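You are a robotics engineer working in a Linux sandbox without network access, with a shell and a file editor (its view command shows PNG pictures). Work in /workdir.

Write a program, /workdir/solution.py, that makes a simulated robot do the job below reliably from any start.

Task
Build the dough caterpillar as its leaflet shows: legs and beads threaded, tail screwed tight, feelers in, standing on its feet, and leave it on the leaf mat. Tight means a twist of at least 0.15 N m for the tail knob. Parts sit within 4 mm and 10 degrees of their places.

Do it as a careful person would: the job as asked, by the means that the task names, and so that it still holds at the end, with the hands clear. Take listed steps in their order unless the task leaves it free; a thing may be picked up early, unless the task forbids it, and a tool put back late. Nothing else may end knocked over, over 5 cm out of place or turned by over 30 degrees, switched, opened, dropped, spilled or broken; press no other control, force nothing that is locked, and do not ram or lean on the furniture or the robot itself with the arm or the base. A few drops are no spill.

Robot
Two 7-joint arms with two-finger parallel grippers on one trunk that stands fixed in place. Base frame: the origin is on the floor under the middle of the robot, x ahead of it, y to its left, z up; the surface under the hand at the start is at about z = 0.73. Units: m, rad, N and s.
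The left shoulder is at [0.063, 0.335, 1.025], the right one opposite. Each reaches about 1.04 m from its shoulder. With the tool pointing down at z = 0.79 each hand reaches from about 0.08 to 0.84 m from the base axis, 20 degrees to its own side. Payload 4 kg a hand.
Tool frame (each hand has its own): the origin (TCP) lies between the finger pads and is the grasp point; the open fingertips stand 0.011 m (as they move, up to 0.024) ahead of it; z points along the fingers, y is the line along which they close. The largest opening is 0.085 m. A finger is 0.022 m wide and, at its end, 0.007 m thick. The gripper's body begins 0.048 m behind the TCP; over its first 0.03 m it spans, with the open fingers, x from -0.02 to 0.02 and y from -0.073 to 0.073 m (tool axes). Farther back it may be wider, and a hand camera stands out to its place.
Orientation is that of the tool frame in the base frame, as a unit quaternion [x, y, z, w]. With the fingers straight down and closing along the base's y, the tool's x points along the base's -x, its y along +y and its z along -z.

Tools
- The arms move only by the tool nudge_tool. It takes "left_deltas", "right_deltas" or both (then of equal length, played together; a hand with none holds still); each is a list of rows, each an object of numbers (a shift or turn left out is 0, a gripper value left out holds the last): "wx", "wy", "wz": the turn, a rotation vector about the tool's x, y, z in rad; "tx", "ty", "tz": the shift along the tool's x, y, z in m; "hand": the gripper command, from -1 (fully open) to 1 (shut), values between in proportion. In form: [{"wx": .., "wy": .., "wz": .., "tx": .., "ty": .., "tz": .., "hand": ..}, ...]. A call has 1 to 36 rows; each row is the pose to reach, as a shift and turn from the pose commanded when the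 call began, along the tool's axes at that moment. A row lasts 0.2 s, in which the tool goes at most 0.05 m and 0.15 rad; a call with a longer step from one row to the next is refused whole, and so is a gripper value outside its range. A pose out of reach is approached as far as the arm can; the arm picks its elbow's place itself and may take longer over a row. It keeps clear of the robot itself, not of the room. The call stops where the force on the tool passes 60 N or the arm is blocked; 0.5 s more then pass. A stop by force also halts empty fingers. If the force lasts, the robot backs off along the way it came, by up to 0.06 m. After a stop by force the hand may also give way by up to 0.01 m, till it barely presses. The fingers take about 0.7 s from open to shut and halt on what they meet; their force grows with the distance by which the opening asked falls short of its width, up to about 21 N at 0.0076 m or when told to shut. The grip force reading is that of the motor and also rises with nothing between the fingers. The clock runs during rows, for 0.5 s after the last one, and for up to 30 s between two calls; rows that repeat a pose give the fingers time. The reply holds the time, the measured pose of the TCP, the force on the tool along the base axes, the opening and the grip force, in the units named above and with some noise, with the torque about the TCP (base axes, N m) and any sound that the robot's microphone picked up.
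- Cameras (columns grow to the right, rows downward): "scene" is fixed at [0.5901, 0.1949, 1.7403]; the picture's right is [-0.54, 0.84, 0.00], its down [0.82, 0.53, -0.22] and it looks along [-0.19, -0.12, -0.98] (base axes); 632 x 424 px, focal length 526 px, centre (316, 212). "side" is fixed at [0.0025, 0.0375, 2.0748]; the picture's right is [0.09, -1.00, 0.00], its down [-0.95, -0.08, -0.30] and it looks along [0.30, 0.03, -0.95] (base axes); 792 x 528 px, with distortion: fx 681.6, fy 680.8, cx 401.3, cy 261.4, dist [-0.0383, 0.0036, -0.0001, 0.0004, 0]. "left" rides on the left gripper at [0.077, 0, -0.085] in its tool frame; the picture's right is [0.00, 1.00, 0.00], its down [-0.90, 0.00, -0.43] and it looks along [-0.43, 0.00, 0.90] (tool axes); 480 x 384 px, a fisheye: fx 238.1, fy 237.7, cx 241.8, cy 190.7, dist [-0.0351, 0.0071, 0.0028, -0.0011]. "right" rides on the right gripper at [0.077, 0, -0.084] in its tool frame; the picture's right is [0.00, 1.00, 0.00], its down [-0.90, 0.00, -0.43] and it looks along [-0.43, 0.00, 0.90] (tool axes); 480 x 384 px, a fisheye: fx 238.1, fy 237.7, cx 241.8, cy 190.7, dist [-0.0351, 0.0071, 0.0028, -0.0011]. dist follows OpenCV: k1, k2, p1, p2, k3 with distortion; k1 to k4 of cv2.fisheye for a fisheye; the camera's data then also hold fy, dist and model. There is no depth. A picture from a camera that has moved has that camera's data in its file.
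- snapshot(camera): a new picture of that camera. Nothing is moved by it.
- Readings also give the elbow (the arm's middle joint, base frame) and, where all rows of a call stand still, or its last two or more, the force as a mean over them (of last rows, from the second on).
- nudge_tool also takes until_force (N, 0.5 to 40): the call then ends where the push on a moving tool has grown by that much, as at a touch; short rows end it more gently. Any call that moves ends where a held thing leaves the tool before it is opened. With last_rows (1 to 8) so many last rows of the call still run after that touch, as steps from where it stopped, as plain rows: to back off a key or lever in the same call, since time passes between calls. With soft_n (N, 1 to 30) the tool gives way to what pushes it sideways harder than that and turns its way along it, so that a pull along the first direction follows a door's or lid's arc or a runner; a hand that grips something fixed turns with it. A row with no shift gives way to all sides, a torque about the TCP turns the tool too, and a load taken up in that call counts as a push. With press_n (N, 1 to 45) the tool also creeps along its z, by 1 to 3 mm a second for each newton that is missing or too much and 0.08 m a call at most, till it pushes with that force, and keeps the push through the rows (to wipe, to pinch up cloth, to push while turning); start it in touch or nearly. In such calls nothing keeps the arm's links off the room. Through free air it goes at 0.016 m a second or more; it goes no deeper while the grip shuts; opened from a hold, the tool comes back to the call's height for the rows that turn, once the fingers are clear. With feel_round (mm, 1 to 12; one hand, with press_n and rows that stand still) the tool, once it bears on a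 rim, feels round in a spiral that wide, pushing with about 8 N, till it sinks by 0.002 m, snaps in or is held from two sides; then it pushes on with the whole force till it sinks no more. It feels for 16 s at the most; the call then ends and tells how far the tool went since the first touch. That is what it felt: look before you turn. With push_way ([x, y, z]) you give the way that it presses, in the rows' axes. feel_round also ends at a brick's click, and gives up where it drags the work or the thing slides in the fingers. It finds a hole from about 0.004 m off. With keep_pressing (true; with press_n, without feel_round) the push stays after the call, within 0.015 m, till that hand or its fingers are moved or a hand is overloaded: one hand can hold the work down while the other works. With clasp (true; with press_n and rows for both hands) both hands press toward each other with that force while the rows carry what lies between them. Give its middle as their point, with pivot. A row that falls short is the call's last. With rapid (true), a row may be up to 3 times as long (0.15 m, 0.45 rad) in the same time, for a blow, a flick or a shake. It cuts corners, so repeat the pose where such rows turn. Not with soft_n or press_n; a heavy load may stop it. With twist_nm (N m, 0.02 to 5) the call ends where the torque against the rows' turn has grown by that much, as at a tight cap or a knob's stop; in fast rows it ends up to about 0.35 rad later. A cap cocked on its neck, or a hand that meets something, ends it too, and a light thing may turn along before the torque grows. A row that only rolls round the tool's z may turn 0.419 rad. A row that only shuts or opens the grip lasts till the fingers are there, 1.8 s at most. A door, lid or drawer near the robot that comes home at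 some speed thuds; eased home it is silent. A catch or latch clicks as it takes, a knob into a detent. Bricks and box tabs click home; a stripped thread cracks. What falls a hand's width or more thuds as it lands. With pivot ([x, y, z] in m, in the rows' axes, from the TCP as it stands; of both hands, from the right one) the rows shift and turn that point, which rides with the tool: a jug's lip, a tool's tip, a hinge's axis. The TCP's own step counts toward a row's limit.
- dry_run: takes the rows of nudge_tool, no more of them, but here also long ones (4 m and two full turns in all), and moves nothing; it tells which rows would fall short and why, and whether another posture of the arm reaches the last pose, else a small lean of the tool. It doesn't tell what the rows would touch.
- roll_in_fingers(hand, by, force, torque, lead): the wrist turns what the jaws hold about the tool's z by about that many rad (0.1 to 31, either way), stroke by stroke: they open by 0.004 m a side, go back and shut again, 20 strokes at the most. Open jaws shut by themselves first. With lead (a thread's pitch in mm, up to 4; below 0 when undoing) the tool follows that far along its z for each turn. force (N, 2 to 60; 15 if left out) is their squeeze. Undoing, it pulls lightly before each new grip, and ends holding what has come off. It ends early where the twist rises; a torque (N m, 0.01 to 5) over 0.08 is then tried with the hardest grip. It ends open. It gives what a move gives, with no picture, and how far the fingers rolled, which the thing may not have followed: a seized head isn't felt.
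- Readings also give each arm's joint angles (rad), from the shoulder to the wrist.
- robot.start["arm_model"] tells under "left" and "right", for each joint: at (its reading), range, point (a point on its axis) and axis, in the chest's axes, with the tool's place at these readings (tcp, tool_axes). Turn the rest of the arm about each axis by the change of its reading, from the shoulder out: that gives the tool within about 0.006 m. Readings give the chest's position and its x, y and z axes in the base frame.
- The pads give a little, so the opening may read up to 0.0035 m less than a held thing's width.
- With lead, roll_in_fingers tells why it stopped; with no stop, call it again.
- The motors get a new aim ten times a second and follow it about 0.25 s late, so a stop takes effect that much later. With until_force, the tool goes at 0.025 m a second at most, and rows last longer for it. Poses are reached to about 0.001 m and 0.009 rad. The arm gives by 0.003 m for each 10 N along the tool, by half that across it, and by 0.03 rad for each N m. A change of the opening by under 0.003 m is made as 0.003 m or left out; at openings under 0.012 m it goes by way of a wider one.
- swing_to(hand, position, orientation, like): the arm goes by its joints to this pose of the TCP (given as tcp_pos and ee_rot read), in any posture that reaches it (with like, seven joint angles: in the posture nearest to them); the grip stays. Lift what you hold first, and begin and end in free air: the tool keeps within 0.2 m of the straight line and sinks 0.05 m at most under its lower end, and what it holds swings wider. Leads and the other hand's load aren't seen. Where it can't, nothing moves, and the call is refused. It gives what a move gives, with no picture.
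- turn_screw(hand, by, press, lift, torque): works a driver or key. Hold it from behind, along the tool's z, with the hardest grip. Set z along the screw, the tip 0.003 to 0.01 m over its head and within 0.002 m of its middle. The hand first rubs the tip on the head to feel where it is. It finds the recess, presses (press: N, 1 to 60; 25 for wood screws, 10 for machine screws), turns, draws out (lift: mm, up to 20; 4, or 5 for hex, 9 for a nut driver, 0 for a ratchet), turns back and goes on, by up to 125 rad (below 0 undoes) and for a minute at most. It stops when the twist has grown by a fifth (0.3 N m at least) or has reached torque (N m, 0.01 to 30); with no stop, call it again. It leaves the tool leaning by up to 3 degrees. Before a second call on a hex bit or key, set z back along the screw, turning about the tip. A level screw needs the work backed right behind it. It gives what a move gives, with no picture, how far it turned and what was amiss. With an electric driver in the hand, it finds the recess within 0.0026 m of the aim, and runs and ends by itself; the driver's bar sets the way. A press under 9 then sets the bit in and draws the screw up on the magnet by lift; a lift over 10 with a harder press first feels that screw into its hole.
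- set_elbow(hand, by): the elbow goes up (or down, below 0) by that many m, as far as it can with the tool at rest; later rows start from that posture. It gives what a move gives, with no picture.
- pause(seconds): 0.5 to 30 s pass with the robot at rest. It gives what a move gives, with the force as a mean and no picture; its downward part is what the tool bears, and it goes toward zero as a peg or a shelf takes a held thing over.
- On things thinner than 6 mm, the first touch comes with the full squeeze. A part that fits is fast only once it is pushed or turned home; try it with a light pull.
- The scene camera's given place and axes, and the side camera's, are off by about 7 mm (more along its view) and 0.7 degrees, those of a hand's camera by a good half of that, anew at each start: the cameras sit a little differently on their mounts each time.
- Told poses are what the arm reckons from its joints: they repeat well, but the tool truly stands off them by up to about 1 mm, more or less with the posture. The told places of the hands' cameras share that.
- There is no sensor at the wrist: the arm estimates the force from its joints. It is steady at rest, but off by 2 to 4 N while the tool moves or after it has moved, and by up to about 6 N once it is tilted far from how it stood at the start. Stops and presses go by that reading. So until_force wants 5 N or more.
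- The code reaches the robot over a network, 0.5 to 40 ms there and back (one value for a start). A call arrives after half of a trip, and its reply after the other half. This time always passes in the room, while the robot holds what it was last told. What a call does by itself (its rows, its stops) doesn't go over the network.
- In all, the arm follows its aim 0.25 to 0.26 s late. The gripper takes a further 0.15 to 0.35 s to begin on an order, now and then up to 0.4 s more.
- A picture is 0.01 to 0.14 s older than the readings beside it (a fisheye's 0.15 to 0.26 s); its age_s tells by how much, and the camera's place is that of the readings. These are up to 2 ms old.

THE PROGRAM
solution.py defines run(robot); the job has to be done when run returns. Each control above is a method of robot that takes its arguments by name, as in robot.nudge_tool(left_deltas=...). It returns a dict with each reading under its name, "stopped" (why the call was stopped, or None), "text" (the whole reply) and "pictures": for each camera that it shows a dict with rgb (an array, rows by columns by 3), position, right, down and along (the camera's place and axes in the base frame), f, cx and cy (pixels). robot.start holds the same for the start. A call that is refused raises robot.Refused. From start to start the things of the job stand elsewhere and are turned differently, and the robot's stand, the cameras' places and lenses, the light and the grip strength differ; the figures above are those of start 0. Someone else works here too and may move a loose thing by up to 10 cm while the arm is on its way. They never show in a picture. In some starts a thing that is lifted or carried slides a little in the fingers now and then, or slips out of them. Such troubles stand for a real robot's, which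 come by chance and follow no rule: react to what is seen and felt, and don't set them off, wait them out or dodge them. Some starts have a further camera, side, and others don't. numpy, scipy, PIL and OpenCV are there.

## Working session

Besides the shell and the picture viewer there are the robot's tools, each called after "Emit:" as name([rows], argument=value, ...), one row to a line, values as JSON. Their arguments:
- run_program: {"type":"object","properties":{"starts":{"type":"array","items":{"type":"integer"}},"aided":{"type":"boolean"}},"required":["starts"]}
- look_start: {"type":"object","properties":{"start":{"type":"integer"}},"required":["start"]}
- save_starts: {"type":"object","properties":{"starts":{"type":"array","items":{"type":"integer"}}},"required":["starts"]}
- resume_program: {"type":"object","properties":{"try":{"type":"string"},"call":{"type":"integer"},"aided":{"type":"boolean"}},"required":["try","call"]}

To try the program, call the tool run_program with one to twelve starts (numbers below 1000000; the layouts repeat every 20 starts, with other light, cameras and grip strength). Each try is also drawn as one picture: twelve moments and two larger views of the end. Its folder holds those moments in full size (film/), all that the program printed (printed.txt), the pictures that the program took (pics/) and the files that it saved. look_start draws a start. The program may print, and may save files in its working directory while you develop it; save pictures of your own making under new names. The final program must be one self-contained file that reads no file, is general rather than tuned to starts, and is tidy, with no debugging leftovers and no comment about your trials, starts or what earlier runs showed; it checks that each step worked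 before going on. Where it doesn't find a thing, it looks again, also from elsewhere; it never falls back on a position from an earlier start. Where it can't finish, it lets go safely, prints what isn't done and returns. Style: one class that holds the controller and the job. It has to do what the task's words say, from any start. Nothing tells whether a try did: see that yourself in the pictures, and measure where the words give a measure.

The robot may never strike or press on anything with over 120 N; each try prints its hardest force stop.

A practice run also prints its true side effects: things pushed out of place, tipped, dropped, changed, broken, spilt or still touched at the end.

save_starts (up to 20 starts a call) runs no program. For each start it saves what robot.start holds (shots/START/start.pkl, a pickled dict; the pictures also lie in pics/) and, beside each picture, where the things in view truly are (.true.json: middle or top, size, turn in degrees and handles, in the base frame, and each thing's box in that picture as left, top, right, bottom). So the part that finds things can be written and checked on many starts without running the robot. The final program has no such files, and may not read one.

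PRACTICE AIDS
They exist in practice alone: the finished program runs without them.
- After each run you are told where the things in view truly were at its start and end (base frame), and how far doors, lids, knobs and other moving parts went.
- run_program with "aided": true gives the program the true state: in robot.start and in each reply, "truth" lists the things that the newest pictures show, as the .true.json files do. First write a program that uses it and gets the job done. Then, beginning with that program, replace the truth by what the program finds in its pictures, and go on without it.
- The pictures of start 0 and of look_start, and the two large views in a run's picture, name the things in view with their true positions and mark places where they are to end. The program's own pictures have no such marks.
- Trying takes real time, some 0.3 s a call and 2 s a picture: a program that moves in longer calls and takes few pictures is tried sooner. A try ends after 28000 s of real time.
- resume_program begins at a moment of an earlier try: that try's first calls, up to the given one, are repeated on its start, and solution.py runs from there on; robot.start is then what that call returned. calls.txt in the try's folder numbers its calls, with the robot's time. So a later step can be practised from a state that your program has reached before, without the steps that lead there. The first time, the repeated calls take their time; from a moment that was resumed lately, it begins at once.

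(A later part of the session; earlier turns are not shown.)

```bash
cd /workdir; cat src/d_finding.py src/e_arms.py
```

```text
# ------------------------------------------------------------------ finding things

def obstacle(xs, ys, zs, radius=0.0, slope=0.0):
    """A box, given by ranges or single values, that is widened by the radius and may lean back."""
    return Record(low=np.array([np.min(each) for each in (xs, ys, zs)]),
                  high=np.array([np.max(each) for each in (xs, ys, zs)]),
                  radius=radius, slope=slope)


def clearest(fits):
    return max(fits, key=lambda found: found[1], default=(None, 0.0))


def find_mount(view):
    """The camera's pose in the tool's frame, from the open gripper's outline, and the score."""
    view = from_tool(view)
    view.blanks = []
    seen, score = clearest(
        fit([view], posed(GRIPPER, inv(view.pose)), view.pose @ frame((0, 0, depth * MM)),
            (3, 3, 6, 0.4, 0.4, 0.4), (16, 12, 8, 5, 3, 2, 2, 2), view.pose[:3, :3], 0)
        for depth in (-8, -4, 0, 4, 8))
    return view.pose @ inv(seen) @ view.pose, score


def find_mat(views):
    """The middle of the mat, with y along its length and x away from the robot."""
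    greens = [patch.points[:, :2] for view in views for patch in patches(view, "green", MAT_TOP)
              if patch.width > 0.1]
    if not greens:
        return []
    hull = cv2.convexHull(np.concatenate(greens).astype(np.float32))
    shape = Record(**cv2.moments(hull))
    mat = upright((shape.m10 / shape.m00, shape.m01 / shape.m00, MAT_TOP),
                  np.arctan2(-2 * shape.mu11, shape.mu02 - shape.mu20) / 2)
    # In a glaring picture only the leaf shows, which is a little smaller than the mat.
    sides = np.ptp(hull[:, 0] @ mat[:2, :2], axis=0)
    return [mat] if np.allclose(sides, np.subtract(MAT, 0.015), atol=0.045) else []


def on_mat(mat, points, margin=0.0):
    return (abs(apply(inv(mat), points)[..., :2]) < np.divide(MAT, 2) - margin).all()


def find_leaflet(views, mat):
    """The leaflet as an obstacle: its print is the busiest stretch of the slope behind the mat."""
    foot, step = mat[0, 3] + MAT[0] / 2 + 0.025, 2 * MM
    ys, heights = np.meshgrid(np.arange(-0.4, 0.45, step), np.arange(0.02, 0.2, step))
    grid = np.stack([foot + LEAFLET_SLOPE * heights, ys, TABLE + heights], axis=-1)
    busy = sum((abs(np.gradient(sample(view, project(view, grid)).sum(axis=2), axis=0)) > 0.08)
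               .sum(axis=0) for view in views)
    middle = ys[0, np.argmax(np.convolve(busy, np.ones(int((LEAFLET_WIDTH - 0.02) / step)), "same"))]
    return obstacle((foot - 0.015, 2), middle + np.array([-0.5, 0.5]) * (LEAFLET_WIDTH + 0.02),
                    (0, TABLE + LEAFLET_HEIGHT), slope=LEAFLET_SLOPE)


def find_column(views, count):
    """Where the colours of the standing rod, with so many parts on it, line up best."""
    bands = [(PARTS[kind].colour, place[2, 3]) for kind, place in zip(ORDER[:count], PLACES)]
    bands += [("wood", height) for height in np.arange(TOPS[count] + 10 * MM, ROD_TIP, 20 * MM)]
    grid = np.stack(np.meshgrid(np.arange(0.25, 0.8, 3 * MM), np.arange(-0.4, 0.45, 3 * MM),
                                STANDING), axis=-1)[:, :, 0]
    votes = sum(coloured(sample(view, project(view, grid + height * UP)), colour).astype(float)
                for colour, height in bands for view in views)
    return grid.reshape(-1, 3)[np.argmax(cv2.blur(votes, (3, 3)))]


def body_guesses(views, count):
    """Poses that the head may have with so many parts on its rod, standing or lying."""
    yield from upright(find_column(views, count), TURNS if count else TURNS[:1])
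    for view in views if count == len(ORDER) else ():
        for tail in sized_patches(view, PARTS["knob"], LYING):
            for middle in sized_patches(view, PARTS["red"], LYING):
                along = unit(tail.middle - middle.middle)
                yield on_its_side(tail.middle - PLACES[-1, 2, 3] * along,
                                  np.arctan2(along[1], along[0]))


def find_body(views, count, expected):
    """The head's pose, with so many parts on its rod: where it is expected, or else anywhere."""
    shape, slack = body_shape(count), (6, 6, 0.5, 0.1, 0.1, 6 if count else 0.1)
    for guesses in (expected, body_guesses(views, count)):
        pose, score = clearest(fit(views, shape, guess, slack) for guess in guesses)
        if score > 0.5:
            return [pose]
    return []


def is_there(views, part, pose):
    """Whether the views show that part at that pose."""
    pose, score = fit(views, part.shape, pose, (1, 1, 2, 1, 1, 2), (3, 2))
    shape = posed(part.shape, pose)
    return score > 0.4 and np.mean([cover(view, shape, part.colour) for view in views]) > 0.4


def has_feeler(views, place):
    """Whether the views show a feeler in that place, in which it may lean a little."""
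    pose, score = fit(views, feeler(34), place, (4, 4, 2, 8, 8, 0.1))
    off, top = origin(inv(place) @ pose), posed(FEELER[:1], pose)
    return (score > 0.4 and norm(off[:2]) < 10 * MM and abs(off[2]) < 5 * MM
            and np.mean([cover(view, top, "red") for view in views]) > 0.4)


def sized_patches(view, part, z):
    return [patch for patch in patches(view, part.colour, z)
            if part.patch[0] < patch.width < part.patch[1]]


def part_guesses(view, kind, mat):
    """For each patch that may be such a part: the shapes and poses that it may have."""
    part = PARTS[kind]
    for high, low in zip(patches(view, part.colour, TABLE + part.standing),
                         patches(view, part.colour, TABLE + part.lying)):
        steep = unit(origin(view.pose) - high.middle)[2] > 0.5
        if not (steep and part.patch[0] < low.width and high.width < part.patch[1]):
            continue
        high, low = (patch.middle + (MAT_TOP - TABLE) * on_mat(mat, low.middle[None]) * UP
                     for patch in (high, low))
        if kind == "leg":
            yield [(LEG, upright(high - 10 * MM * toward(turn), turn)) for turn in TURNS]
        elif kind == "feeler":
            yield ([(FEELER + BLOCK, upright(high, turn)) for turn in TURNS]
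                   + [(FEELER, on_its_side(low, turn) @ frame(turn=(0, -5 * DEG, 0)))
                      for turn in np.arange(0, 360, 15) * DEG])
        else:
            yield ([(part.shape, upright(high))]
                   + [(part.shape, on_its_side(low, turn)) for turn in TURNS])


def find_parts(views, kind, mat):
    """The poses of the loose parts of a kind that the views show."""
    found, slack = [], (8, 8, 0.5, 0.1, 0.1, 15)
    for view in views:
        for options in part_guesses(view, kind, mat):
            fits = [fit([view], shape, guess, slack, (8, 5, 3, 2)) for shape, guess in options]
            # A lying part has fewer marks to match, so it has to fit by far the better.
            pose, score = clearest((pose, score * (1 if stands(pose) else 0.87))
                                   for pose, score in fits)
            if score > 0.65:
                found.append((pose, score / norm(origin(pose) - origin(view.pose))))
    poses = []
    for pose, _ in sorted(found, key=lambda each: -each[1]):
        if all(apart(pose, other) > PARTS[kind].radius for other in poses):
            poses.append(pose)
    return poses


def find_obstacles(views):
    """Cylinders round all that may be a loose part."""
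    found = []
    for view, part in product(views, PARTS.values()):
        for patch in sized_patches(view, part, TABLE + part.standing):
            if all(norm(patch.middle[:2] - other.low[:2]) > 10 * MM for other in found):
                top = TABLE + part.standing + part.lying
                found.append(obstacle(*patch.middle[:2], (0, top), part.radius))
    return found


# ------------------------------------------------------------------ the arms

JOINT_MARGINS = np.array([0.4, 0.3, 0.4, 0.25, 0.4, 0.25, 0.45])


def arm_model(start, hand):
    model, chest = start["arm_model"][hand], np.array(start["chest position"])
    turn = Rotation.from_matrix(np.transpose(model["tool_axes"])).as_rotvec()
    return Record(at=np.array(model["at"]), limits=np.transpose(model["range"]),
                  points=chest + model["point"], axes=unit(np.array(model["axis"])),
                  tool=frame(chest + model["tcp"], turn))


def forward(arm, joints):
    """For rows of joint angles: the tool's pose, and each axis as a point and a direction."""
    links = frame(arm.points, (joints - arm.at)[..., None] * arm.axes) @ frame(-arm.points)
    for joint in range(1, 7):
        links[:, joint] = links[:, joint - 1] @ links[:, joint]
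    return (links[:, -1] @ arm.tool, apply(links, arm.points[:, None])[:, :, 0],
            (links[..., :3, :3] @ arm.axes[..., None])[..., 0])


def follow(arm, joints, goals, steps=20):
    """Foresees straight moves from rows of joint angles to as many goals.

    Each move swings about the vertical by the way round that suits the arm better. Its strain
    is 0 for an arm at ease and 1 at a joint's limit.
    """
    count = len(joints)
    joints, goals = np.r_[joints, joints], np.r_[goals, goals]
    start = forward(arm, joints)[0]
    swing = wrap(heading_of(goals) - heading_of(start))
    swing[count:] -= np.copysign(2 * np.pi, swing[count:])
    strain, tools, bones = np.zeros(2 * count), [], []
    for share in np.minimum(np.arange(1, steps + 3) / steps, 1):
        tool, points, axes = forward(arm, joints)
        wanted = between(start, goals, swing, share)
        error = np.c_[origin(wanted) - origin(tool), turn_of(wanted @ inv(tool))]
        slopes = np.concatenate([np.cross(axes, origin(tool)[:, None] - points), axes], axis=2)
        damped = slopes.swapaxes(1, 2) @ slopes + 1e-4 * np.eye(6)
        joints = joints + (slopes @ np.linalg.solve(damped, error[..., None]))[..., 0]
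        room = np.minimum(joints - arm.limits[0], arm.limits[1] - joints)
        straight_elbow, straight_wrist = 1.5 - joints[:, 3] / 0.4, 0.6 - abs(joints[:, 5]) / 0.6
        strain = np.max([strain, (1 - room / JOINT_MARGINS).max(axis=1), straight_elbow,
                         straight_wrist], axis=0)
        tools.append(wanted)
        bones.append(points[:, 3:6])
    strain += norm(error[:, :3], axis=1) / 0.01
    effort = strain + 0.05 * abs(swing)
    rows = np.arange(count) + count * (effort[count:] + 0.2 < effort[:count])
    return Record(joints=joints[rows], swing=swing[rows], strain=strain[rows],
                  tools=np.stack(tools, axis=1)[rows], bones=np.stack(bones, axis=1)[rows])


def hand_balls(opening):
    """Balls that fill the hand from its fingertips to the wrist: x, y, z and radius."""
    half = opening / 2 / MM
    sides = [(x, half + 4, z, 6) for x in (-6, 6) for z in (17, 3)] + [
        (0, half + 8, -12, 12), (0, half + 14, -35, 18), (0, 50, -60, 24), (78, 8, -102, 27)]
    middle = [(0, 0, -72, 24), (-36, 0, -100, 26), (45, 0, -110, 25), (0, 0, -120, 42),
              (0, 0, -170, 45), (0, 0, -220, 48), (0, 0, -265, 50)]
    return np.r_[sides, np.multiply(sides, (1, -1, 1, 1)), middle] * MM


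def foresee(arm, joints, route, opening, obstacles, taken=None):
    """The joint angles after rows of routes, and a cost for their strain and their nearness.

    taken are the poses of the things that the routes are to pick up, which are no obstacles.
    """
    balls = hand_balls(opening)
    radii = np.r_[balls[:, 3], 0.095, 0.055, 0.055]   # with the elbow and the wrist's joints
    strain, cost, gaps = 0, 0, np.full((len(obstacles), len(joints)), np.inf)
    for goals in route:
        move = follow(arm, joints, goals)
        joints, strain = move.joints, np.maximum(strain, move.strain)
        cost += 0.06 * abs(move.swing) + norm(origin(goals) - origin(move.tools[:, 0]), axis=1)
        move.bones[:, :, 0, :2] -= 0.1 * move.tools[..., :2, 2]   # the elbow leans with the hand
        centres = np.concatenate([apply(move.tools, balls[:, :3]), move.bones], axis=2)
        for gap, each in zip(gaps, obstacles):
            sheared = centres - (centres[..., 2:] - TABLE) * (each.slope, 0, 0)
            outside = np.maximum(each.low - sheared, sheared - each.high)
            beside, beyond = norm(np.maximum(outside[..., :2], 0), axis=-1), outside[..., 2]
            beside += np.minimum(outside[..., :2].max(axis=-1), 0) - each.radius
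            distance = (np.hypot(np.maximum(beside, 0), np.maximum(beyond, 0))
                        + np.minimum(np.maximum(beside, beyond), 0))
            np.minimum(gap, (distance - radii).min(axis=(1, 2)), out=gap)
    for gap, each in zip(gaps, obstacles):
        other = taken is None or norm(origin(taken)[:, :2] - each.low[:2], axis=1) > each.radius
        cost += other * 3 * np.maximum(1 - gap / 0.015, 0) ** 2
    return joints, cost + 4 * strain ** 2
```

```bash
cd /workdir; cat src/f_control.py
```

```text
# ------------------------------------------------------------------ the controller and the job

WIDE = 0.085                           # the fingers' greatest opening
CLEAR = 1.06                           # a height of the tool at which it passes over the rod
FAR = 0.6                              # how far ahead the arms reach at that height
SIDE = 0.49                            # how far to the side the arms may reach
HOVER, LIFT = 0.12, 0.075              # over a grasp: for a look, and for carrying
LEAN = 40 * DEG                        # at this lean the rod passes between the hand's parts
ROD_ROOM = 45 * MM                     # how much of the rod fits under the palm of an upright hand
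EASY, AWKWARD, RECKLESS = 3, 7, 15     # costs of a plan
# Where each hand rests and watches the table, and from where else it may look: x, y, heading.
LOOKOUTS = {"left": [(0.47, 0.32, -90), (0.55, 0.25, -180), (0.42, 0.22, 0)],
            "right": [(0.47, -0.17, 90), (0.55, -0.25, 180), (0.42, -0.10, 0)]}
REST_POSTURE = (0.4, 0.25, 0.5, 1.4, -0.1, 1.5, -1.5)
# Shifts in mm and turns in degrees with which a hole is felt for.
PROBES = [(0, 0, 0), (0, 0, 0), (1.5, 0, 0), (-1.5, 0, 0), (0, 1.5, 3), (0, -1.5, -3),
          (3, 0, -3), (-3, 0, 3)]
# From the middle of the mat: where the head stands, and where a part may be put in between.
WORK_SPOT = (-0.045, 0.06)
SPARE_SPOTS = [(0.055, -0.14), (-0.05, -0.14), (-0.18, 0.04), (-0.16, -0.16)]
PITCH = 1.25 * MM                      # of the tail's thread
THREAD, FREE_RUN = 41.0, 33.0          # how far the knob turns in all, and surely freely
TWIST = 0.21                           # N m, to which it is tightened
ATTEMPTS = 36                          # steps and setbacks after which the job is given up


def other(hand):
    return HANDS[1 - HANDS.index(hand)]


def overhead(pose):
    """The tool with its fingers down, high over a pose or as near to that as it reaches."""
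    return aim(np.minimum(origin(at_height(pose, CLEAR)), (FAR, SIDE, CLEAR)), heading_of(pose))


def grip_on(point, reach, lean=0.0):
    """A tool pose that has the point so many mm ahead of the TCP."""
    return aim(point, 0, lean) @ frame((0, 0, -reach * MM))


def workable(tool):
    """Whether the tool comes from above and closes level."""
    return tool[2, 2] < -0.55 and abs(tool[2, 1]) < 0.25


def errand_to(ends, depth, kind, grips, tolls=(0,)):
    """To take a kind of part by one of the grips, bring it to one of the ends and lower it so far.

    Each end has a toll: the cost of what remains to be done from there.
    """
    ways = PARTS[kind].ways
    return Record(kind=kind, grips=grips, depth=depth, tolls=np.repeat(tolls, len(ways)),
                  ends=np.concatenate([end @ ways for end in ends]))


def errand_aside(places, kind, grips, tolls):
    """To put a part by in one of the places; one that lies may also be taken straight from above."""
    reach = max(12, 25 - PARTS[kind].lying / MM)
    across = [grip_on((0, 0, 0), reach, lean * DEG) for lean in (90, -90)]
    return errand_to([moved(place, LIFT * UP) for place in places], LIFT, kind, grips + across, tolls)


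# Tool poses in a part's frame. Legs and beads have leaning grips and straight ones.
LEG_GRIPS = ([aim((-12 * MM, 0, 20.3 * MM), 0, LEAN)],
             [aim((-7.5 * MM, 0, 19.5 * MM), heading) for heading in (0, np.pi)])
BEAD_GRIPS = [grip_on((0, 0, 0), 12, LEAN)], [grip_on((0, 0, 0), 12)]
KNOB_GRIP = grip_on((0, 0, 0), 13)
HEAD_GRIP = grip_on((0, 0, 2 * MM), 8, 50 * DEG)
FACING = {"left": 15 * DEG, "right": 0.0}      # the heading with which a hand faces the head
STAND_OFF = frame((0, 0, -0.11))               # from the grip on the head to a look at it
RIGHTING_GRIPS = [grip_on((0, 0, -4 * MM), 17.5, lean * DEG) for lean in (45, -45)]
FEELER_GRIPS = [grip_on((0, 0, 0), 13.5), aim((0, 0, 0), 0, 45 * DEG) @ frame((0.0064, 0, -0.0193))]

# Where the work is held: its width there and the openings to which the fingers shut in turn, in
# mm, and the force that is enough. The head and the beads don't bear a hard grip.
HOLDS = {"head": (51, (45, 41.5), 11), "knob": (32, (0,), 0),
         "waist": (33, (37.2, 34, 30.8, 27.6), 4)}


class Builder:
    """Controls both arms and builds the caterpillar."""

    def __init__(self, robot):
        self.robot, self.readings = robot, robot.start
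        self.arms = {hand: arm_model(robot.start, hand) for hand in HANDS}
        self.aims = {hand: self.tool(hand) for hand in HANDS}   # the poses last commanded
        self.resting = set()
        self.holder = None             # the hand that holds the head
        self.mounts = {}               # each hand's camera in the frame of its tool
        self.views = []                # of the last survey
        self.tried = []                # the grasps begun since a part was last delivered
        self.mat = self.leaflet = None
        self.body = None               # the head's pose
        self.squared = False           # whether the head's turn about the rod is known
        self.count = 0                 # the parts on the rod
        self.turned = 0.0              # how far the knob is screwed on
        self.tight = False
        self.feelers = []              # the holes that have theirs

    # -------------------------------------------------------------- moving

    def tool(self, hand):
        turn = Rotation.from_quat(self.readings[f"{hand}_ee_rot"]).as_rotvec()
        return frame(self.readings[f"{hand}_tcp_pos"], turn)

    def joints(self, hand):
        return np.array([self.readings[f"{hand}_joint angles"]])

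    def opening(self, hand):
        return self.readings[f"{hand}_gripper_width"]

    def call(self, name, **arguments):
        try:
            self.readings = getattr(self.robot, name)(**arguments)
        except self.robot.Refused as refusal:
            raise RuntimeError(f"{name} was refused: {refusal}") from refusal

    def play(self, hand, steps, exact=True, **options):
        """Runs rows of shifts and turns; tells whether they ended at a touch that was felt for."""
        rows = [dict(zip(("tx", "ty", "tz", "wx", "wy", "wz"), map(float, step))) for step in steps]
        self.resting.discard(hand)
        self.call("nudge_tool", **{f"{hand}_deltas": rows}, **options)
        wanted, tool = self.aims[hand] @ frame(steps[-1][:3], steps[-1][3:]), self.tool(hand)
        stopped = self.readings["stopped"]
        if not stopped and norm(origin(wanted) - origin(tool)) < 8 * MM:
            self.aims[hand] = between(wanted, tool, 0, 0 if options else 0.3)
            return False
        self.aims[hand] = tool
        if stopped and "as much as was asked" in stopped:
            return True
        if stopped or exact:
            raise RuntimeError(stopped or f"the {hand} hand fell short")
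        return False

    def move(self, hand, *goals, speed=0.2, spin=0.7, **options):
        """Takes the tool through the goals in straight lines; tells whether it felt a touch."""
        pose, joints, path = self.aims[hand], self.joints(hand), []
        for goal in goals:
            foreseen = follow(self.arms[hand], joints, goal[None])
            swing = foreseen.swing[0]
            length, angle = difference(pose @ frame(turn=swing * pose[2, :3]), goal)
            rows = int(max(length / speed, (abs(swing) + angle) / spin) / 0.2) + 1
            path += [between(pose, goal, swing, (row + 1) / rows) for row in range(rows)]
            pose, joints = goal, foreseen.joints
        while path:
            ahead = inv(self.aims[hand]) @ np.array(path[:36])
            steps = np.c_[origin(ahead), turn_of(ahead)]
            count = np.argmax(np.r_[norm(steps[:, 3:], axis=1) > 2.8, True])
            if self.play(hand, steps[:count], **options):
                return True
            path = path[count:]
        return False

    def travel(self, hand, goal):
        self.move(hand, overhead(self.aims[hand]), overhead(goal), goal)

    def ease_in(self, hand, goal):
        """The last stretch to a grasp, on which nothing should be met."""
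        if self.move(hand, goal, until_force=10):
            raise RuntimeError(f"the {hand} hand met something on its way to a grasp")

    def grip(self, hand, opening):
        self.call("nudge_tool", **{f"{hand}_deltas": [{"hand": 1 - 2 * opening / WIDE}]})

    def go_to_lookout(self, hand, number=0):
        x, y, heading = LOOKOUTS[hand][number]
        goal = aim((x, y, CLEAR + 0.05), heading * DEG)
        self.move(hand, overhead(self.aims[hand]), goal, exact=False)
        self.grip(hand, WIDE)
        if number == 0:
            if (abs(self.joints(hand) - REST_POSTURE).max() > 0.7
                    or difference(self.aims[hand], goal)[0] > 0.01):
                quaternion = Rotation.from_matrix(goal[:3, :3]).as_quat()
                self.call("swing_to", hand=hand, position=origin(goal).tolist(),
                          orientation=quaternion.tolist(), like=list(REST_POSTURE))
                self.aims[hand] = goal
            self.resting.add(hand)

    def rest(self):
        """Lets go and takes the hands back, up and away, the higher one first."""
        for hand in sorted(set(HANDS) - self.resting, key=lambda hand: -self.tool(hand)[2, 3]):
            self.grip(hand, min(self.opening(hand) + 0.018, WIDE))
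            pose = self.aims[hand]
            back = pose @ frame((0, 0, -np.clip(CLEAR - pose[2, 3], 0, 0.05)))
            self.move(hand, back, placed(back, origin(overhead(back))), speed=0.12, exact=False)
            self.go_to_lookout(hand)
        self.holder = None

    # -------------------------------------------------------------- looking

    def look(self, hand):
        self.call("pause", seconds=0.5)
        picture = self.robot.snapshot(camera=hand)["pictures"][hand]
        return make_view(picture, self.tool(hand), self.opening(hand), self.mounts.get(hand))

    def calibrate(self, hand):
        """Finds how the hand's camera truly sits."""
        for number in range(len(LOOKOUTS[hand])):
            if number:
                self.go_to_lookout(hand, number)
            mount, score = find_mount(self.look(hand))
            if score > 0.35:
                self.mounts[hand] = mount
                return
        raise RuntimeError(f"the {hand} camera doesn't show its gripper clearly")

    def search(self, name, finder):
        """What a finder makes of the survey, with more views from elsewhere if need be."""
        found = finder(self.views)
        for number, hand in product((1, 2), HANDS):
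            if not found:
                self.go_to_lookout(hand, number)
                self.views.append(self.look(hand))
                self.go_to_lookout(hand)
                found = finder(self.views)
        if not found:
            raise RuntimeError(f"no {name} is to be seen")
        return found

    def survey(self):
        """Looks the table over and notes how far the work has got."""
        self.rest()
        for hand in HANDS:
            if hand not in self.mounts:
                self.calibrate(hand)
                self.rest()
        self.views = [self.look(hand) for hand in HANDS]
        if self.mat is None:
            self.mat = self.search("mat", find_mat)[0]
            self.leaflet = find_leaflet(self.views[:2], self.mat)
        expected = [] if self.body is None else [self.body]
        body = self.search("head", lambda views: find_body(views, self.count, expected))[0]
        if not expected or apart(body, self.body) > 10 * MM:
            self.body, self.squared = body, False
        elif apart(body, self.body) > 3 * MM:
            self.body = placed(self.body, origin(body))
        if self.tight:
            self.body = body
            self.feelers = [hole for hole in range(2) if not stands(body)
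                            and has_feeler(self.views[:2], self.feeler_place(hole))]
        elif self.count < len(ORDER):
            part, place = PARTS[ORDER[self.count]], body @ PLACES[self.count]
            lifts = np.arange(0, ROD_TIP - TOPS[self.count], 6 * MM)
            self.count += any(is_there(self.views[:2], part, moved(place, lift * UP))
                              for lift in lifts)

    def work_shape(self):
        """All that is put together so far, as it stands."""
        return posed(body_shape(self.count), self.body) + [
            each for hole in self.feelers for each in posed(FEELER, self.feeler_place(hole))]

    def loose(self, views):
        shape = self.work_shape()
        return [hiding(view, shape) for view in views]

    def feeler_place(self, hole):
        mouth = self.body @ frame(HOLES[hole], (0, -np.pi / 2, 0))
        return mouth @ upright((STICK - HOLE_DEPTH) * UP, np.pi / 2)

    # -------------------------------------------------------------- taking and carrying

    def surroundings(self, hand):
        """What a hand has to keep clear of, but for the work itself."""
        return (find_obstacles(self.loose(self.views))
                + [self.leaflet, obstacle((0, 1), (SIDE, 2), (0, 2)),
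                   obstacle(*LOOKOUTS[other(hand)][0][:2], (CLEAR + 0.04, 2), 0.1)]
                + [obstacle(*origin(self.feeler_place(hole))[:2], (0, LYING + 0.066), 7.5 * MM)
                   for hole in self.feelers])

    def work_obstacles(self):
        (x, y, z), tail = apply(self.body, np.outer((0, TOPS[-1]), UP))
        if not stands(self.body):
            return [obstacle((x, tail[0]), (y, tail[1]), (0, z + 0.027), 0.03)]
        return [obstacle(x, y, (0, z + TOPS[self.count]), 0.04),
                obstacle(x, y, (0, z + ROD_TIP), 0.015)]

    def plan(self, errand, poses):
        """The easiest way to run an errand with one of the loose parts at those poses.

        A straight grip is liked better than a leaning one, and a new grasp better than one that
        closes along the same line as one that has failed.
        """
        part, ends = PARTS[errand.kind], errand.ends
        takes = [(pose @ same, grip)
                 for pose, same, grip in product(poses, part.symmetries, errand.grips)
                 if workable(pose @ same @ grip) and any(map(workable, ends @ grip))]
        if not takes:
            raise RuntimeError(f"no grip suits the {errand.kind} as it lies")
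        parts, grips = (np.array(column) for column in zip(*takes))
        grasps, plans = parts @ grips, []
        costs = 2 * (1 + grips[:, 2, 2]) + sum(
            2 * (apart(grasps, failed) < 0.03) * (grasps[:, :3, 1] @ failed[:3, 1]) ** 4
            for failed in self.tried)
        for hand in [other(self.holder)] if self.holder else HANDS:
            arm, around = self.arms[hand], self.surroundings(hand)
            everything = around + self.work_obstacles()
            joints, reach = foresee(arm, self.joints(hand).repeat(len(parts), axis=0),
                                    [overhead(grasps), moved(grasps, HOVER * UP), grasps],
                                    part.opening, everything, parts)
            choices = product(np.argsort(costs + reach)[:12], range(len(ends)), (0, 1))
            take, end, high = np.transpose([(take, end, high) for take, end, high in choices
                                            if workable(ends[end] @ grips[take])])
            over = ends[end] @ grips[take]
            lifted = at_height(grasps[take], np.where(high, CLEAR, grasps[take, 2, 3] + LIFT))
            away = (origin(lifted) - origin(over)) * (1, 1, 0)
            beside = moved(over, unit(away) * np.minimum(norm(away, axis=1), 0.13)[:, None])
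            route = [lifted, at_height(beside, lifted[:, 2, 3]), beside]
            joints, carry = foresee(arm, joints[take], route, part.gripped, everything, parts[take])
            joints, lower = foresee(arm, joints, [over, moved(over, -errand.depth * UP)],
                                    part.gripped, around, parts[take])
            leave = 4 * follow(arm, joints, overhead(over)).strain ** 2
            total = ((costs + reach)[take] + carry + np.maximum(lower, leave) + 0.5 * high
                     + errand.tolls[end])
            best = np.argmin(total)
            plans.append(Record(cost=total[best], toll=errand.tolls[end[best]], hand=hand, part=part,
                                pose=parts[take[best]], grip=grips[take[best]], end=ends[end[best]],
                                route=[poses[best] for poses in route]))
        return min(plans, key=lambda plan: plan.cost)

    def fetch(self, errand, poses):
        """Picks up one of the loose parts, in a way that suits the errand. Returns the load."""
        kind, part = errand.kind, PARTS[errand.kind]
        for _ in range(3):
            load = self.plan(errand, poses)
            hand = load.hand
            if load.cost - load.toll > RECKLESS:
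                raise RuntimeError(f"there is no safe way to take the {kind}")
            if not self.holder and other(hand) not in self.resting:
                self.go_to_lookout(other(hand))
            self.tried.append(load.pose @ load.grip)
            self.travel(hand, moved(load.pose @ load.grip, HOVER * UP))
            self.grip(hand, part.opening)
            views = self.loose([self.look(hand)])
            poses = find_parts(views, kind, self.mat)
            if not poses:
                raise RuntimeError(f"the {kind} is no longer where it was")
            for pose in poses:
                same = min(pose @ part.symmetries, key=lambda each: difference(each, load.pose)[1])
                if np.all(difference(same, load.pose) < np.array([15 * MM, 20 * DEG])):
                    load.pose = same
                    return self.pick_up(load, views)
        raise RuntimeError(f"the {kind} isn't found the same twice")

    def pick_up(self, load, views):
        hand, part = load.hand, load.part
        turn = 0.1 if part.round and abs(load.pose[2, 2]) > 0.7 else 8
        load.pose, _ = fit(views, part.shape, load.pose, (2, 2, 0.3, 0.1, 0.1, turn))
        self.move(hand, moved(load.pose @ load.grip, 0.04 * UP))
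        self.ease_in(hand, load.pose @ load.grip)
        near = self.loose([self.look(hand)])   # from here a neighbour may hide the part
        pose, _ = fit(views + near, part.shape, load.pose, (1, 1, 0.2, 0.1, 0.1, turn / 2),
                      (4, 3, 2, 2))
        if fit(near, part.shape, pose, (1, 1, 0.5, 0.1, 0.1, 1), (3, 2))[1] > 0.35:
            load.pose = pose
            self.move(hand, pose @ load.grip, speed=0.02)
        for attempt, squeeze in enumerate(part.squeezes):
            if attempt:
                self.grip(hand, part.opening)
            self.grip(hand, squeeze)
            if self.grip_force(hand) > 0.75 and self.spans(load):
                position = origin(inv(self.tool(hand)) @ load.pose) * (1, 0, 1)
                load.held = placed(inv(load.grip), position)
                return load
        raise RuntimeError(f"the {hand} hand doesn't get hold of its part")

    def grip_force(self, hand):
        """The mean force of the fingers, once they have come to rest."""
        forces = []
        for _ in range(4):
            self.call("pause", seconds=0.5)
            forces.append(self.readings[f"{hand}_finger_force"])
        return np.mean(forces[1:])

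    def spans(self, load):
        return 0 < self.opening(load.hand) - load.part.gripped < 8 * MM

    def holds(self, load, view):
        """Whether the part is in the fingers; a soft one doesn't halt them, and has to be seen."""
        part = load.part
        return self.spans(load) and (
            not part.soft or cover(view, posed(part.shape, view.tool @ load.held), part.colour) > 0.3)

    def look_at_load(self, load, shape=None):
        """Notes how the part sits in the fingers; returns the view of all else."""
        view = self.look(load.hand)
        if not self.holds(load, view):
            raise RuntimeError(f"the {load.hand} hand has lost its part")
        shape, near = shape or load.part.shape, [from_tool(view)]
        tilt = 0.3 if load.part.soft else 6    # the outline of a bead hardly tells one
        steady, score = fit(near, shape, load.held, (0.2, 0.2, 0.2, 0.3, 0.5, 0.3), (3, 2, 2))
        slid, better = clearest(fit(near, shape, load.held @ frame(turn=pitch * load.held[1, :3]),
                                    (1, 0.5, 3, 1, tilt, 1), (14, 8, 5, 3, 2, 2), load.held[:3, :3])
                                for pitch in np.array([0, -4, 4, -8, 8]) / 3 * tilt * DEG)
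        load.held = slid if better > score + 0.08 else steady
        return hiding(view, posed(shape, view.tool @ load.held))

    def look_from_both_sides(self, load):
        """Two views from beside the load's end, the first from the side that the hand is on."""
        over = load.end @ inv(load.held)
        side = np.copysign(0.05, (inv(over) @ self.aims[load.hand])[1, 3])
        views = []
        for shift in (side, -side):
            self.move(load.hand, load.end @ inv(load.held) @ frame((0, shift, 0)), speed=0.1)
            views.append(self.look_at_load(load))
        return views

    def deliver(self, load, placing):
        """Carries the load to its end and places it; where that fails, it is put back."""
        try:
            self.move(load.hand, *load.route, speed=0.15)
            placing(load)
            self.tried = []
        except RuntimeError:
            if self.holds(load, self.look(load.hand)):
                tool = self.aims[load.hand]
                end = load.end @ load.grip
                if apart(tool, end) < 0.08:
                    self.move(load.hand, at_height(tool, end[2, 3]), *load.route[:0:-1], speed=0.1)
                self.move(load.hand, load.route[0], speed=0.1)
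                self.set_down(load, load.pose)
            raise

    def set_down(self, load, pose):
        end = pose @ inv(load.held)
        self.move(load.hand, at_height(end, self.aims[load.hand][2, 3]), moved(end, 0.012 * UP),
                  speed=0.1)
        self.move(load.hand, moved(end, 0.5 * MM * UP), until_force=6)

    def find_loose(self, kind):
        return self.search(f"loose {kind}",
                           lambda views: find_parts(self.loose(views), kind, self.mat))

    def spare_places(self, kind, poses):
        """The poses in which a part can be put by; one that lies may also be laid another way."""
        part = PARTS[kind]
        ways = [] if kind == "feeler" else [frame(part.standing * UP)]
        if not all(map(stands, poses)):
            ways += [on_its_side(part.lying * UP, heading * DEG) for heading in (-90, -135, 180)]
        things = find_obstacles(self.loose(self.views)) + self.work_obstacles()
        places = []
        for x, y in SPARE_SPOTS:
            spot = self.mat @ frame((x, y, 0))
            point = origin(spot)
            if all(norm((np.clip(point, each.low, each.high) - point)[:2]) > each.radius + 0.04
                   for each in things):
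                spot = at_height(spot, MAT_TOP if on_mat(self.mat, point[None]) else TABLE)
                places += [spot @ way for way in ways]
        return places

    def hemmed_in(self, load):
        return (load.cost - load.toll > AWKWARD and stands(self.body)
                and apart(load.pose, self.body) < 0.16)

    def put_by(self, errand, poses):
        """Takes a part to a spare place; where the work is in the way, that is moved first."""
        def stand(load):
            self.look_at_load(load)
            self.set_down(load, moved(load.end, -errand.depth * UP))

        load = self.plan(errand, poses)
        away = np.copysign(0.09, self.body[1, 3] - load.pose[1, 3])
        if self.hemmed_in(load) and self.move_work(moved(self.body, (0, away, 0))):
            self.survey()
        self.deliver(self.fetch(errand, poses), stand)

    def bring(self, errand, grips, placing):
        """Runs an errand, unless the part had better be put by first, with one of those grips."""
        kind, poses = errand.kind, self.find_loose(errand.kind)
        load, places = self.plan(errand, poses), self.spare_places(kind, poses)
        if load.cost > EASY and places:
            tolls = [self.plan(errand, [place]).cost for place in places]
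            aside = errand_aside(places, kind, grips, tolls)
            if self.hemmed_in(load) or self.plan(aside, poses).cost < load.cost:
                return self.put_by(aside, poses)
        self.deliver(self.fetch(errand, poses), placing)
```

```bash
cd /workdir; cat src/g_job.py src/z_run.py
```

```text
    # -------------------------------------------------------------- the standing rod

    def work_spot(self):
        """Where the head stands while the parts go on, the feet away from the robot."""
        return self.mat @ frame((*WORK_SPOT, HEAD_BACK))

    def tail_place(self):
        """The knob's pose on the rod, as far as it is screwed on."""
        return moved(PLACES[-1], (THREAD - self.turned) * PITCH / (2 * np.pi) * UP)

    def find_top(self, views):
        """Corrects the head's place by the tip of its rod, or by the knob on it."""
        if self.count == len(ORDER):
            top, shape = self.tail_place(), KNOB
        else:
            colour = "pale" if ORDER[self.count] == "knob" else "wood"
            top = frame((0, 0, ROD_TIP))
            shape = posed(rod(TOPS[self.count] / MM + 2, colour), inv(top))
        seen, score = fit(views, shape, self.body @ top, (3, 3, 1, 0.3, 0.3, 0.3))
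        if score < 0.35:
            raise RuntimeError("the rod isn't where it was")
        self.body = moved(self.body, (origin(seen) - origin(self.body @ top)) * (1, 1, 0))

    def on_head(self, heading):
        """The tool's pose when it grips the standing head with that heading."""
        return upright(origin(self.body), heading) @ HEAD_GRIP

    def face_head(self, hand, heading):
        """Brings a hand low before the head and corrects the head's place. Returns the view."""
        self.travel(hand, self.on_head(heading) @ STAND_OFF)
        view = self.look(hand)
        self.body, score = fit([view], body_shape(self.count), self.body, (1, 3, 0.5, 0.1, 0.1, 0.1),
                               axes=upright((0, 0, 0), heading)[:3, :3])
        if score < 0.45:
            raise RuntimeError("the head isn't where it was")
        return view

    def find_turn(self, hand):
        """Finds how the head is turned about its rod; holes that don't show face elsewhere."""
        view = self.face_head(hand, FACING[hand])
        guesses = upright(origin(self.body), np.arange(-40, 41, 5) * DEG)
        body, score = clearest(fit([view], HEAD[1:], guess, (0.1, 0.1, 0.7, 0.1, 0.1, 4), (4, 2, 2))
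                               for guess in guesses)
        self.body = upright(origin(self.body), heading_of(body) if score > 0.65 else 65 * DEG)

    def take_head(self, hand, heading):
        """Grips the standing head, with the elbow up and clear of the other arm."""
        self.face_head(hand, heading)
        self.move(hand, self.on_head(heading) @ frame((0, 0, -0.04)), speed=0.1)
        self.ease_in(hand, self.on_head(heading))
        self.call("set_elbow", hand=hand, by=0.07)
        self.close_on(hand, "head")
        return inv(self.body) @ self.on_head(heading)

    def take_knob(self, hand):
        """Grips the knob on the standing rod. Returns the grip."""
        grip = upright((0, 0, 0), -np.pi / 2 * (hand == "left")) @ self.tail_place() @ KNOB_GRIP
        over = moved(grip, 0.06 * UP)
        self.travel(hand, self.body @ over)
        self.grip(hand, PARTS["knob"].opening + 7 * MM)
        self.find_top([self.look(hand)])
        self.move(hand, self.body @ over)
        self.ease_in(hand, self.body @ grip)
        self.close_on(hand, "knob")
        return grip

    def close_on(self, hand, name):
        width, openings, enough = HOLDS[name]
        for opening in openings:
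            self.grip(hand, opening * MM)
            if self.readings[f"{hand}_finger_force"] > enough:
                break
        if not -3.5 < self.opening(hand) / MM - width < 5:
            raise RuntimeError(f"the fingers missed the {name}")

    def shift_work(self, hand, grip, goal, lift=4 * MM):
        """Brings the gripped work to another place on the mat, just clear of it."""
        start, end = self.aims[hand], at_height(goal @ grip, self.aims[hand][2, 3])
        self.move(hand, moved(start, lift * UP), speed=0.02)
        self.move(hand, moved(end, lift * UP), speed=0.04, spin=0.4)
        self.move(hand, end, speed=0.01)
        self.body = goal

    def move_work(self, goal):
        """Takes the standing work by its head to another place, if there is room for a hand."""
        self.rest()
        most = 45 if self.count else 165    # farther round, the feet are in the fingers' way
        headings = heading_of(self.body) + np.arange(-most, most + 1, 15) * DEG
        grasps = self.on_head(headings)
        ends = goal @ inv(self.body) @ grasps
        route = [overhead(grasps @ STAND_OFF), grasps @ STAND_OFF, grasps,
                 ends, ends @ STAND_OFF, overhead(ends @ STAND_OFF)]
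        cost, hand, heading = min(
            (cost, hand, heading) for hand in HANDS for cost, heading in zip(
                foresee(self.arms[hand], self.joints(hand).repeat(len(grasps), axis=0), route,
                        WIDE, self.surroundings(hand))[1], headings))
        if cost < AWKWARD:
            self.squared = False
            self.shift_work(hand, self.take_head(hand, heading), goal)
        return cost < AWKWARD

    def set_head(self):
        """Brings the head to the work spot, or turns it there, until it is seen to stand right."""
        spot = self.work_spot()
        hand = "left" if self.body[1, 3] > 0 else "right"
        self.find_turn(hand)
        distance, angle = difference(self.body, spot)
        if distance < 0.02 and angle < (45 if self.tight else 12) * DEG:
            self.squared = True
        elif self.tight:
            self.rest()
            self.shift_work(hand, self.take_knob(hand), spot)
        elif not self.move_work(spot):
            self.squared = angle < 45 * DEG

    # -------------------------------------------------------------- legs and beads

    def to_rod(self, grips):
        """The errand that brings the next part onto the rod."""
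        kind = ORDER[self.count]
        height = ROD_TIP + PARTS[kind].standing + 10 * MM
        depth = height - PLACES[self.count, 2, 3]
        return errand_to([self.body @ frame(height * UP)], depth, kind, grips)

    def sinks(self, load, level):
        """Lowers the part; tells whether it got to that level, or was halted or slid instead."""
        rest = (self.aims[load.hand] @ load.held)[2, 3] - level
        self.move(load.hand, moved(self.aims[load.hand], -rest * UP), speed=0.012, until_force=6)
        self.look_at_load(load)
        return (self.tool(load.hand) @ load.held)[2, 3] < level + 3 * MM

    def feel_onto_rod(self, load, depths):
        """Finds the rod's tip and lowers the part, by stages, so many mm past it."""
        hand = load.hand
        self.find_top(self.look_from_both_sides(load))
        tip = origin(self.body) + (ROD_TIP + load.part.standing) * UP
        for x, y, turn in PROBES:
            spot = upright(tip + np.array([x, y, 0]) * MM, heading_of(load.end) + turn * DEG)
            self.move(hand, moved(spot @ inv(load.held), 8 * MM * UP), speed=0.05)
            self.look_at_load(load)
            start = spot @ inv(load.held)
            self.move(hand, moved(start, 4 * MM * UP), speed=0.02)
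            if all(self.sinks(load, tip[2] - depth * MM) for depth in depths):
                return
            self.move(hand, at_height(self.aims[hand], start[2, 3] + 8 * MM), speed=0.03)
        raise RuntimeError("the part doesn't go onto the rod")

    def thread(self):
        """Threads the next leg or bead and takes it down to the one before."""
        kind, place = ORDER[self.count], (self.body @ PLACES[self.count])[2, 3]
        leaning, straight = LEG_GRIPS if kind == "leg" else BEAD_GRIPS
        high_up = (PLACES[self.count] @ straight[0])[2, 3] > ROD_TIP - ROD_ROOM

        def lower(load):
            hand = load.hand
            self.feel_onto_rod(load, (6, 27))
            for _ in range(3):
                rest = (self.aims[hand] @ load.held)[2, 3] - place - 1.5 * MM
                if rest > 3 * MM:
                    self.move(hand, moved(self.aims[hand], -rest * UP), until_force=8)

        self.bring(self.to_rod(leaning + straight if high_up else leaning), leaning + straight, lower)

    # -------------------------------------------------------------- the tail

    def hold_head(self, hand):
        self.take_head(hand, FACING[hand])
        self.holder = hand

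    def roll(self, hand, angle, sink=0.0):
        """Turns the tool about its own axis."""
        shares = np.linspace(0, 1, int(abs(angle) / 0.4) + 2)[1:]
        self.play(hand, np.outer(shares, (0, 0, sink, 0, 0, angle)))

    def run_knob_down(self, hand):
        """Screws the gripped knob on in long strokes, for as far as it surely runs freely."""
        while self.turned < FREE_RUN - 0.1:
            angle = np.clip(self.joints(hand)[0, 6] + 2.2, 0, min(4.9, FREE_RUN - self.turned))
            self.roll(hand, angle, angle * PITCH / (2 * np.pi))
            self.turned += angle
            self.grip(hand, 0.042)
            self.roll(hand, self.joints(hand)[0, 6] - 2.3)
            self.close_on(hand, "knob")

    def tighten_knob(self, hand):
        """Rolls the knob on until it has twice in a row held against the twist."""
        centred, held = self.aims[hand], 0
        for _ in range(8):
            self.call("roll_in_fingers", hand=hand, by=10, force=15, torque=TWIST, lead=PITCH / MM)
            text, tool = self.readings["text"], self.tool(hand)
            if "hold nothing" in text:
                raise RuntimeError("the fingers lost the knob")
            held = held + 1 if "rose to the torque" in text else 0
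            self.aims[hand] = tool
            height = max(tool[2, 3], (self.body @ PLACES[-1] @ KNOB_GRIP)[2, 3])
            self.move(hand, aim(origin(at_height(centred, height)), heading_of(tool)), speed=0.02)
            if held == 2:
                self.count, self.turned, self.tight = len(ORDER), THREAD, True
                self.squared = False    # the head may have turned in the hand that holds it
                return
        raise RuntimeError("the knob doesn't get tight")

    def screw_tail(self):
        """The left hand holds the head while the right one screws the knob on."""
        def in_the_way(pose):
            return (inv(self.mat) @ pose)[1, 3] > -0.1

        if not stands(self.body):
            raise RuntimeError("the caterpillar has fallen over with its tail loose")
        if self.count == len(ORDER):
            self.hold_head("left")
            self.take_knob("right")
        else:
            poses = self.find_loose("knob")
            places = self.spare_places("knob", poses)
            if places and (not stands(poses[0]) or in_the_way(poses[0])):
                tolls = [EASY * (in_the_way(place) + (not stands(place))) for place in places]
                grips = [KNOB_GRIP] + RIGHTING_GRIPS
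                return self.put_by(errand_aside(places, "knob", grips, tolls), poses)
            self.hold_head("left")
            self.deliver(self.fetch(self.to_rod([KNOB_GRIP]), poses),
                         lambda load: self.feel_onto_rod(load, (7,)))
        self.run_knob_down("right")
        self.tighten_knob("right")

    def lay_down(self):
        """Tips the caterpillar onto its feet by the knob, and slides it to the middle of the mat."""
        hand = "right"
        self.shift_work(hand, self.take_knob(hand),
                        self.mat @ upright((0, WORK_SPOT[1], HEAD_BACK), -np.pi / 2))
        pinch, path = PLACES[-1, 2, 3] - 4.5 * MM, []
        for tilt in np.linspace(0, np.pi / 2, 31):
            # It rolls over the rim of the head, then on the head itself, then on the first feet.
            cos, sin = np.cos(tilt), np.sin(tilt)
            height = 21 * cos + 17 * sin if tilt < 39 * DEG else max(27, 34 * sin - 21 * cos)
            head = np.array([22 * tilt, 0, height - 21]) * MM
            path.append(self.body @ grip_on(head + (pinch * sin, 0, pinch * cos), 17,
                                            -min(tilt, np.pi / 4)))
        self.move(hand, *path, speed=0.08, spin=0.3)
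        slide = origin(self.final_place()) - origin(self.body @ frame(head))
        self.move(hand, moved(self.aims[hand], slide), speed=0.04)
        self.body = self.final_place()

    def final_place(self, heading=-np.pi / 2):
        """The head's pose when the caterpillar stands on the middle of the mat."""
        middle = on_its_side((LYING - MAT_TOP) * UP, heading)
        return self.mat @ middle @ frame((HEAD_BACK - TOPS[-1]) / 2 * UP)

    def carry_onto_mat(self):
        """Takes the caterpillar by its middle pair of legs and stands it on the mat again."""
        waist = PLACES[3]
        hand = "left" if (self.body @ waist)[1, 3] > 0 else "right"
        grips = waist @ frame(turn=(0, -np.pi / 2, 0)) @ aim(14 * MM * UP, np.array([0, np.pi]))
        grip = min(grips, key=lambda grip: difference(self.body @ grip, self.aims[hand])[1])
        goal = min(map(self.final_place, (-np.pi / 2, np.pi / 2)),
                   key=lambda goal: difference(goal, self.body)[1])
        self.travel(hand, moved(self.body @ grip, 0.08 * UP))
        self.grip(hand, 0.065)
        self.find_holes([self.look(hand)])
        self.move(hand, moved(self.body @ grip, 0.04 * UP))
        self.ease_in(hand, self.body @ grip)
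        self.close_on(hand, "waist")
        self.shift_work(hand, grip, goal, 15 * MM)

    # -------------------------------------------------------------- the feelers

    def find_holes(self, views):
        """Corrects the lying head's place by close views, and its roll by the holes that show."""
        body, score = fit(views, body_shape(self.count), self.body, (3, 3, 0.7, 0.1, 0.1, 1))
        if score < 0.35:
            raise RuntimeError("the caterpillar isn't where it was")
        axes = body[:3, :3]
        body, _ = fit(views, HEAD, body, (0.5, 0.5, 0.5, 0.1, 0.1, 6), axes=axes)
        self.body, _ = fit(views, HEAD[1:], body, (0.3, 0.3, 1, 0.1, 0.1, 3), (4, 3, 2, 2), axes)

    def add_feeler(self):
        """Puts a feeler into a free hole, the nearer one first."""
        hole = min({0, 1} - set(self.feelers), key=lambda hole: self.feeler_place(hole)[0, 3])

        def insert(load):
            hand = load.hand
            spin = frame(turn=turn_of(inv(self.feeler_place(hole)) @ load.end))
            self.find_holes(self.look_from_both_sides(load))
            place, foot = self.feeler_place(hole) @ spin, frame(-STICK * UP)
            down = -place[:3, 2]
            for x, y, _ in PROBES:
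                ready = place @ frame((x * MM, y * MM, HOLE_DEPTH + 5 * MM))
                self.move(hand, ready @ inv(load.held), speed=0.05)
                self.look_at_load(load)
                self.move(hand, ready @ inv(load.held), speed=0.02)
                self.move(hand, moved(self.aims[hand], 12 * MM * down), speed=0.01, until_force=5)
                self.look_at_load(load, feeler(42))
                *aside, rest = origin(inv(place @ foot) @ self.tool(hand) @ load.held @ foot)
                if norm(aside) < 2.5 * MM and rest < HOLE_DEPTH - 4 * MM:
                    self.move(hand, moved(self.aims[hand], rest * down), speed=0.01, until_force=5)
                    return
                self.move(hand, moved(self.aims[hand], -0.014 * down), speed=0.03)
            raise RuntimeError("the feeler doesn't go into its hole")

        errand = errand_to([self.feeler_place(hole) @ frame(2 * HOLE_DEPTH * UP)], 2 * HOLE_DEPTH,
                           "feeler", FEELER_GRIPS)
        self.bring(errand, FEELER_GRIPS, insert)

    # -------------------------------------------------------------- the job

    def steps_left(self):
        """What is still to be done, in order, each with the method that does it."""
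        upright_yet = self.body is None or stands(self.body)
        astray = not upright_yet and not on_mat(
            self.mat, apply(self.body, np.outer((0, TOPS[-1] - 0.01), UP)), 0.035)
        steps = [(upright_yet and not self.squared, "setting up the head", self.set_head),
                 (self.count < len(ORDER) - 1, "threading the legs and beads", self.thread),
                 (not self.tight, "screwing the tail tight", self.screw_tail),
                 (upright_yet, "standing it on its feet", self.lay_down),
                 (astray, "bringing it onto the mat", self.carry_onto_mat),
                 (len(self.feelers) < 2, "putting in the feelers", self.add_feeler)]
        return [(name, step) for due, name, step in steps if due]

    def build(self):
        for _ in range(ATTEMPTS):
            try:
                self.survey()
                if not self.steps_left():
                    print("The caterpillar is built and stands on the mat.")
                    return
                self.steps_left()[0][1]()
            except RuntimeError as setback:
                print(f"Setback: {setback}.")
                self.squared = False
        try:
            self.rest()
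        except RuntimeError as setback:
            print(f"Setback: {setback}.")
        print("Not done:", ", ".join(name for name, _ in self.steps_left()))


def run(robot):
    Builder(robot).build()
```

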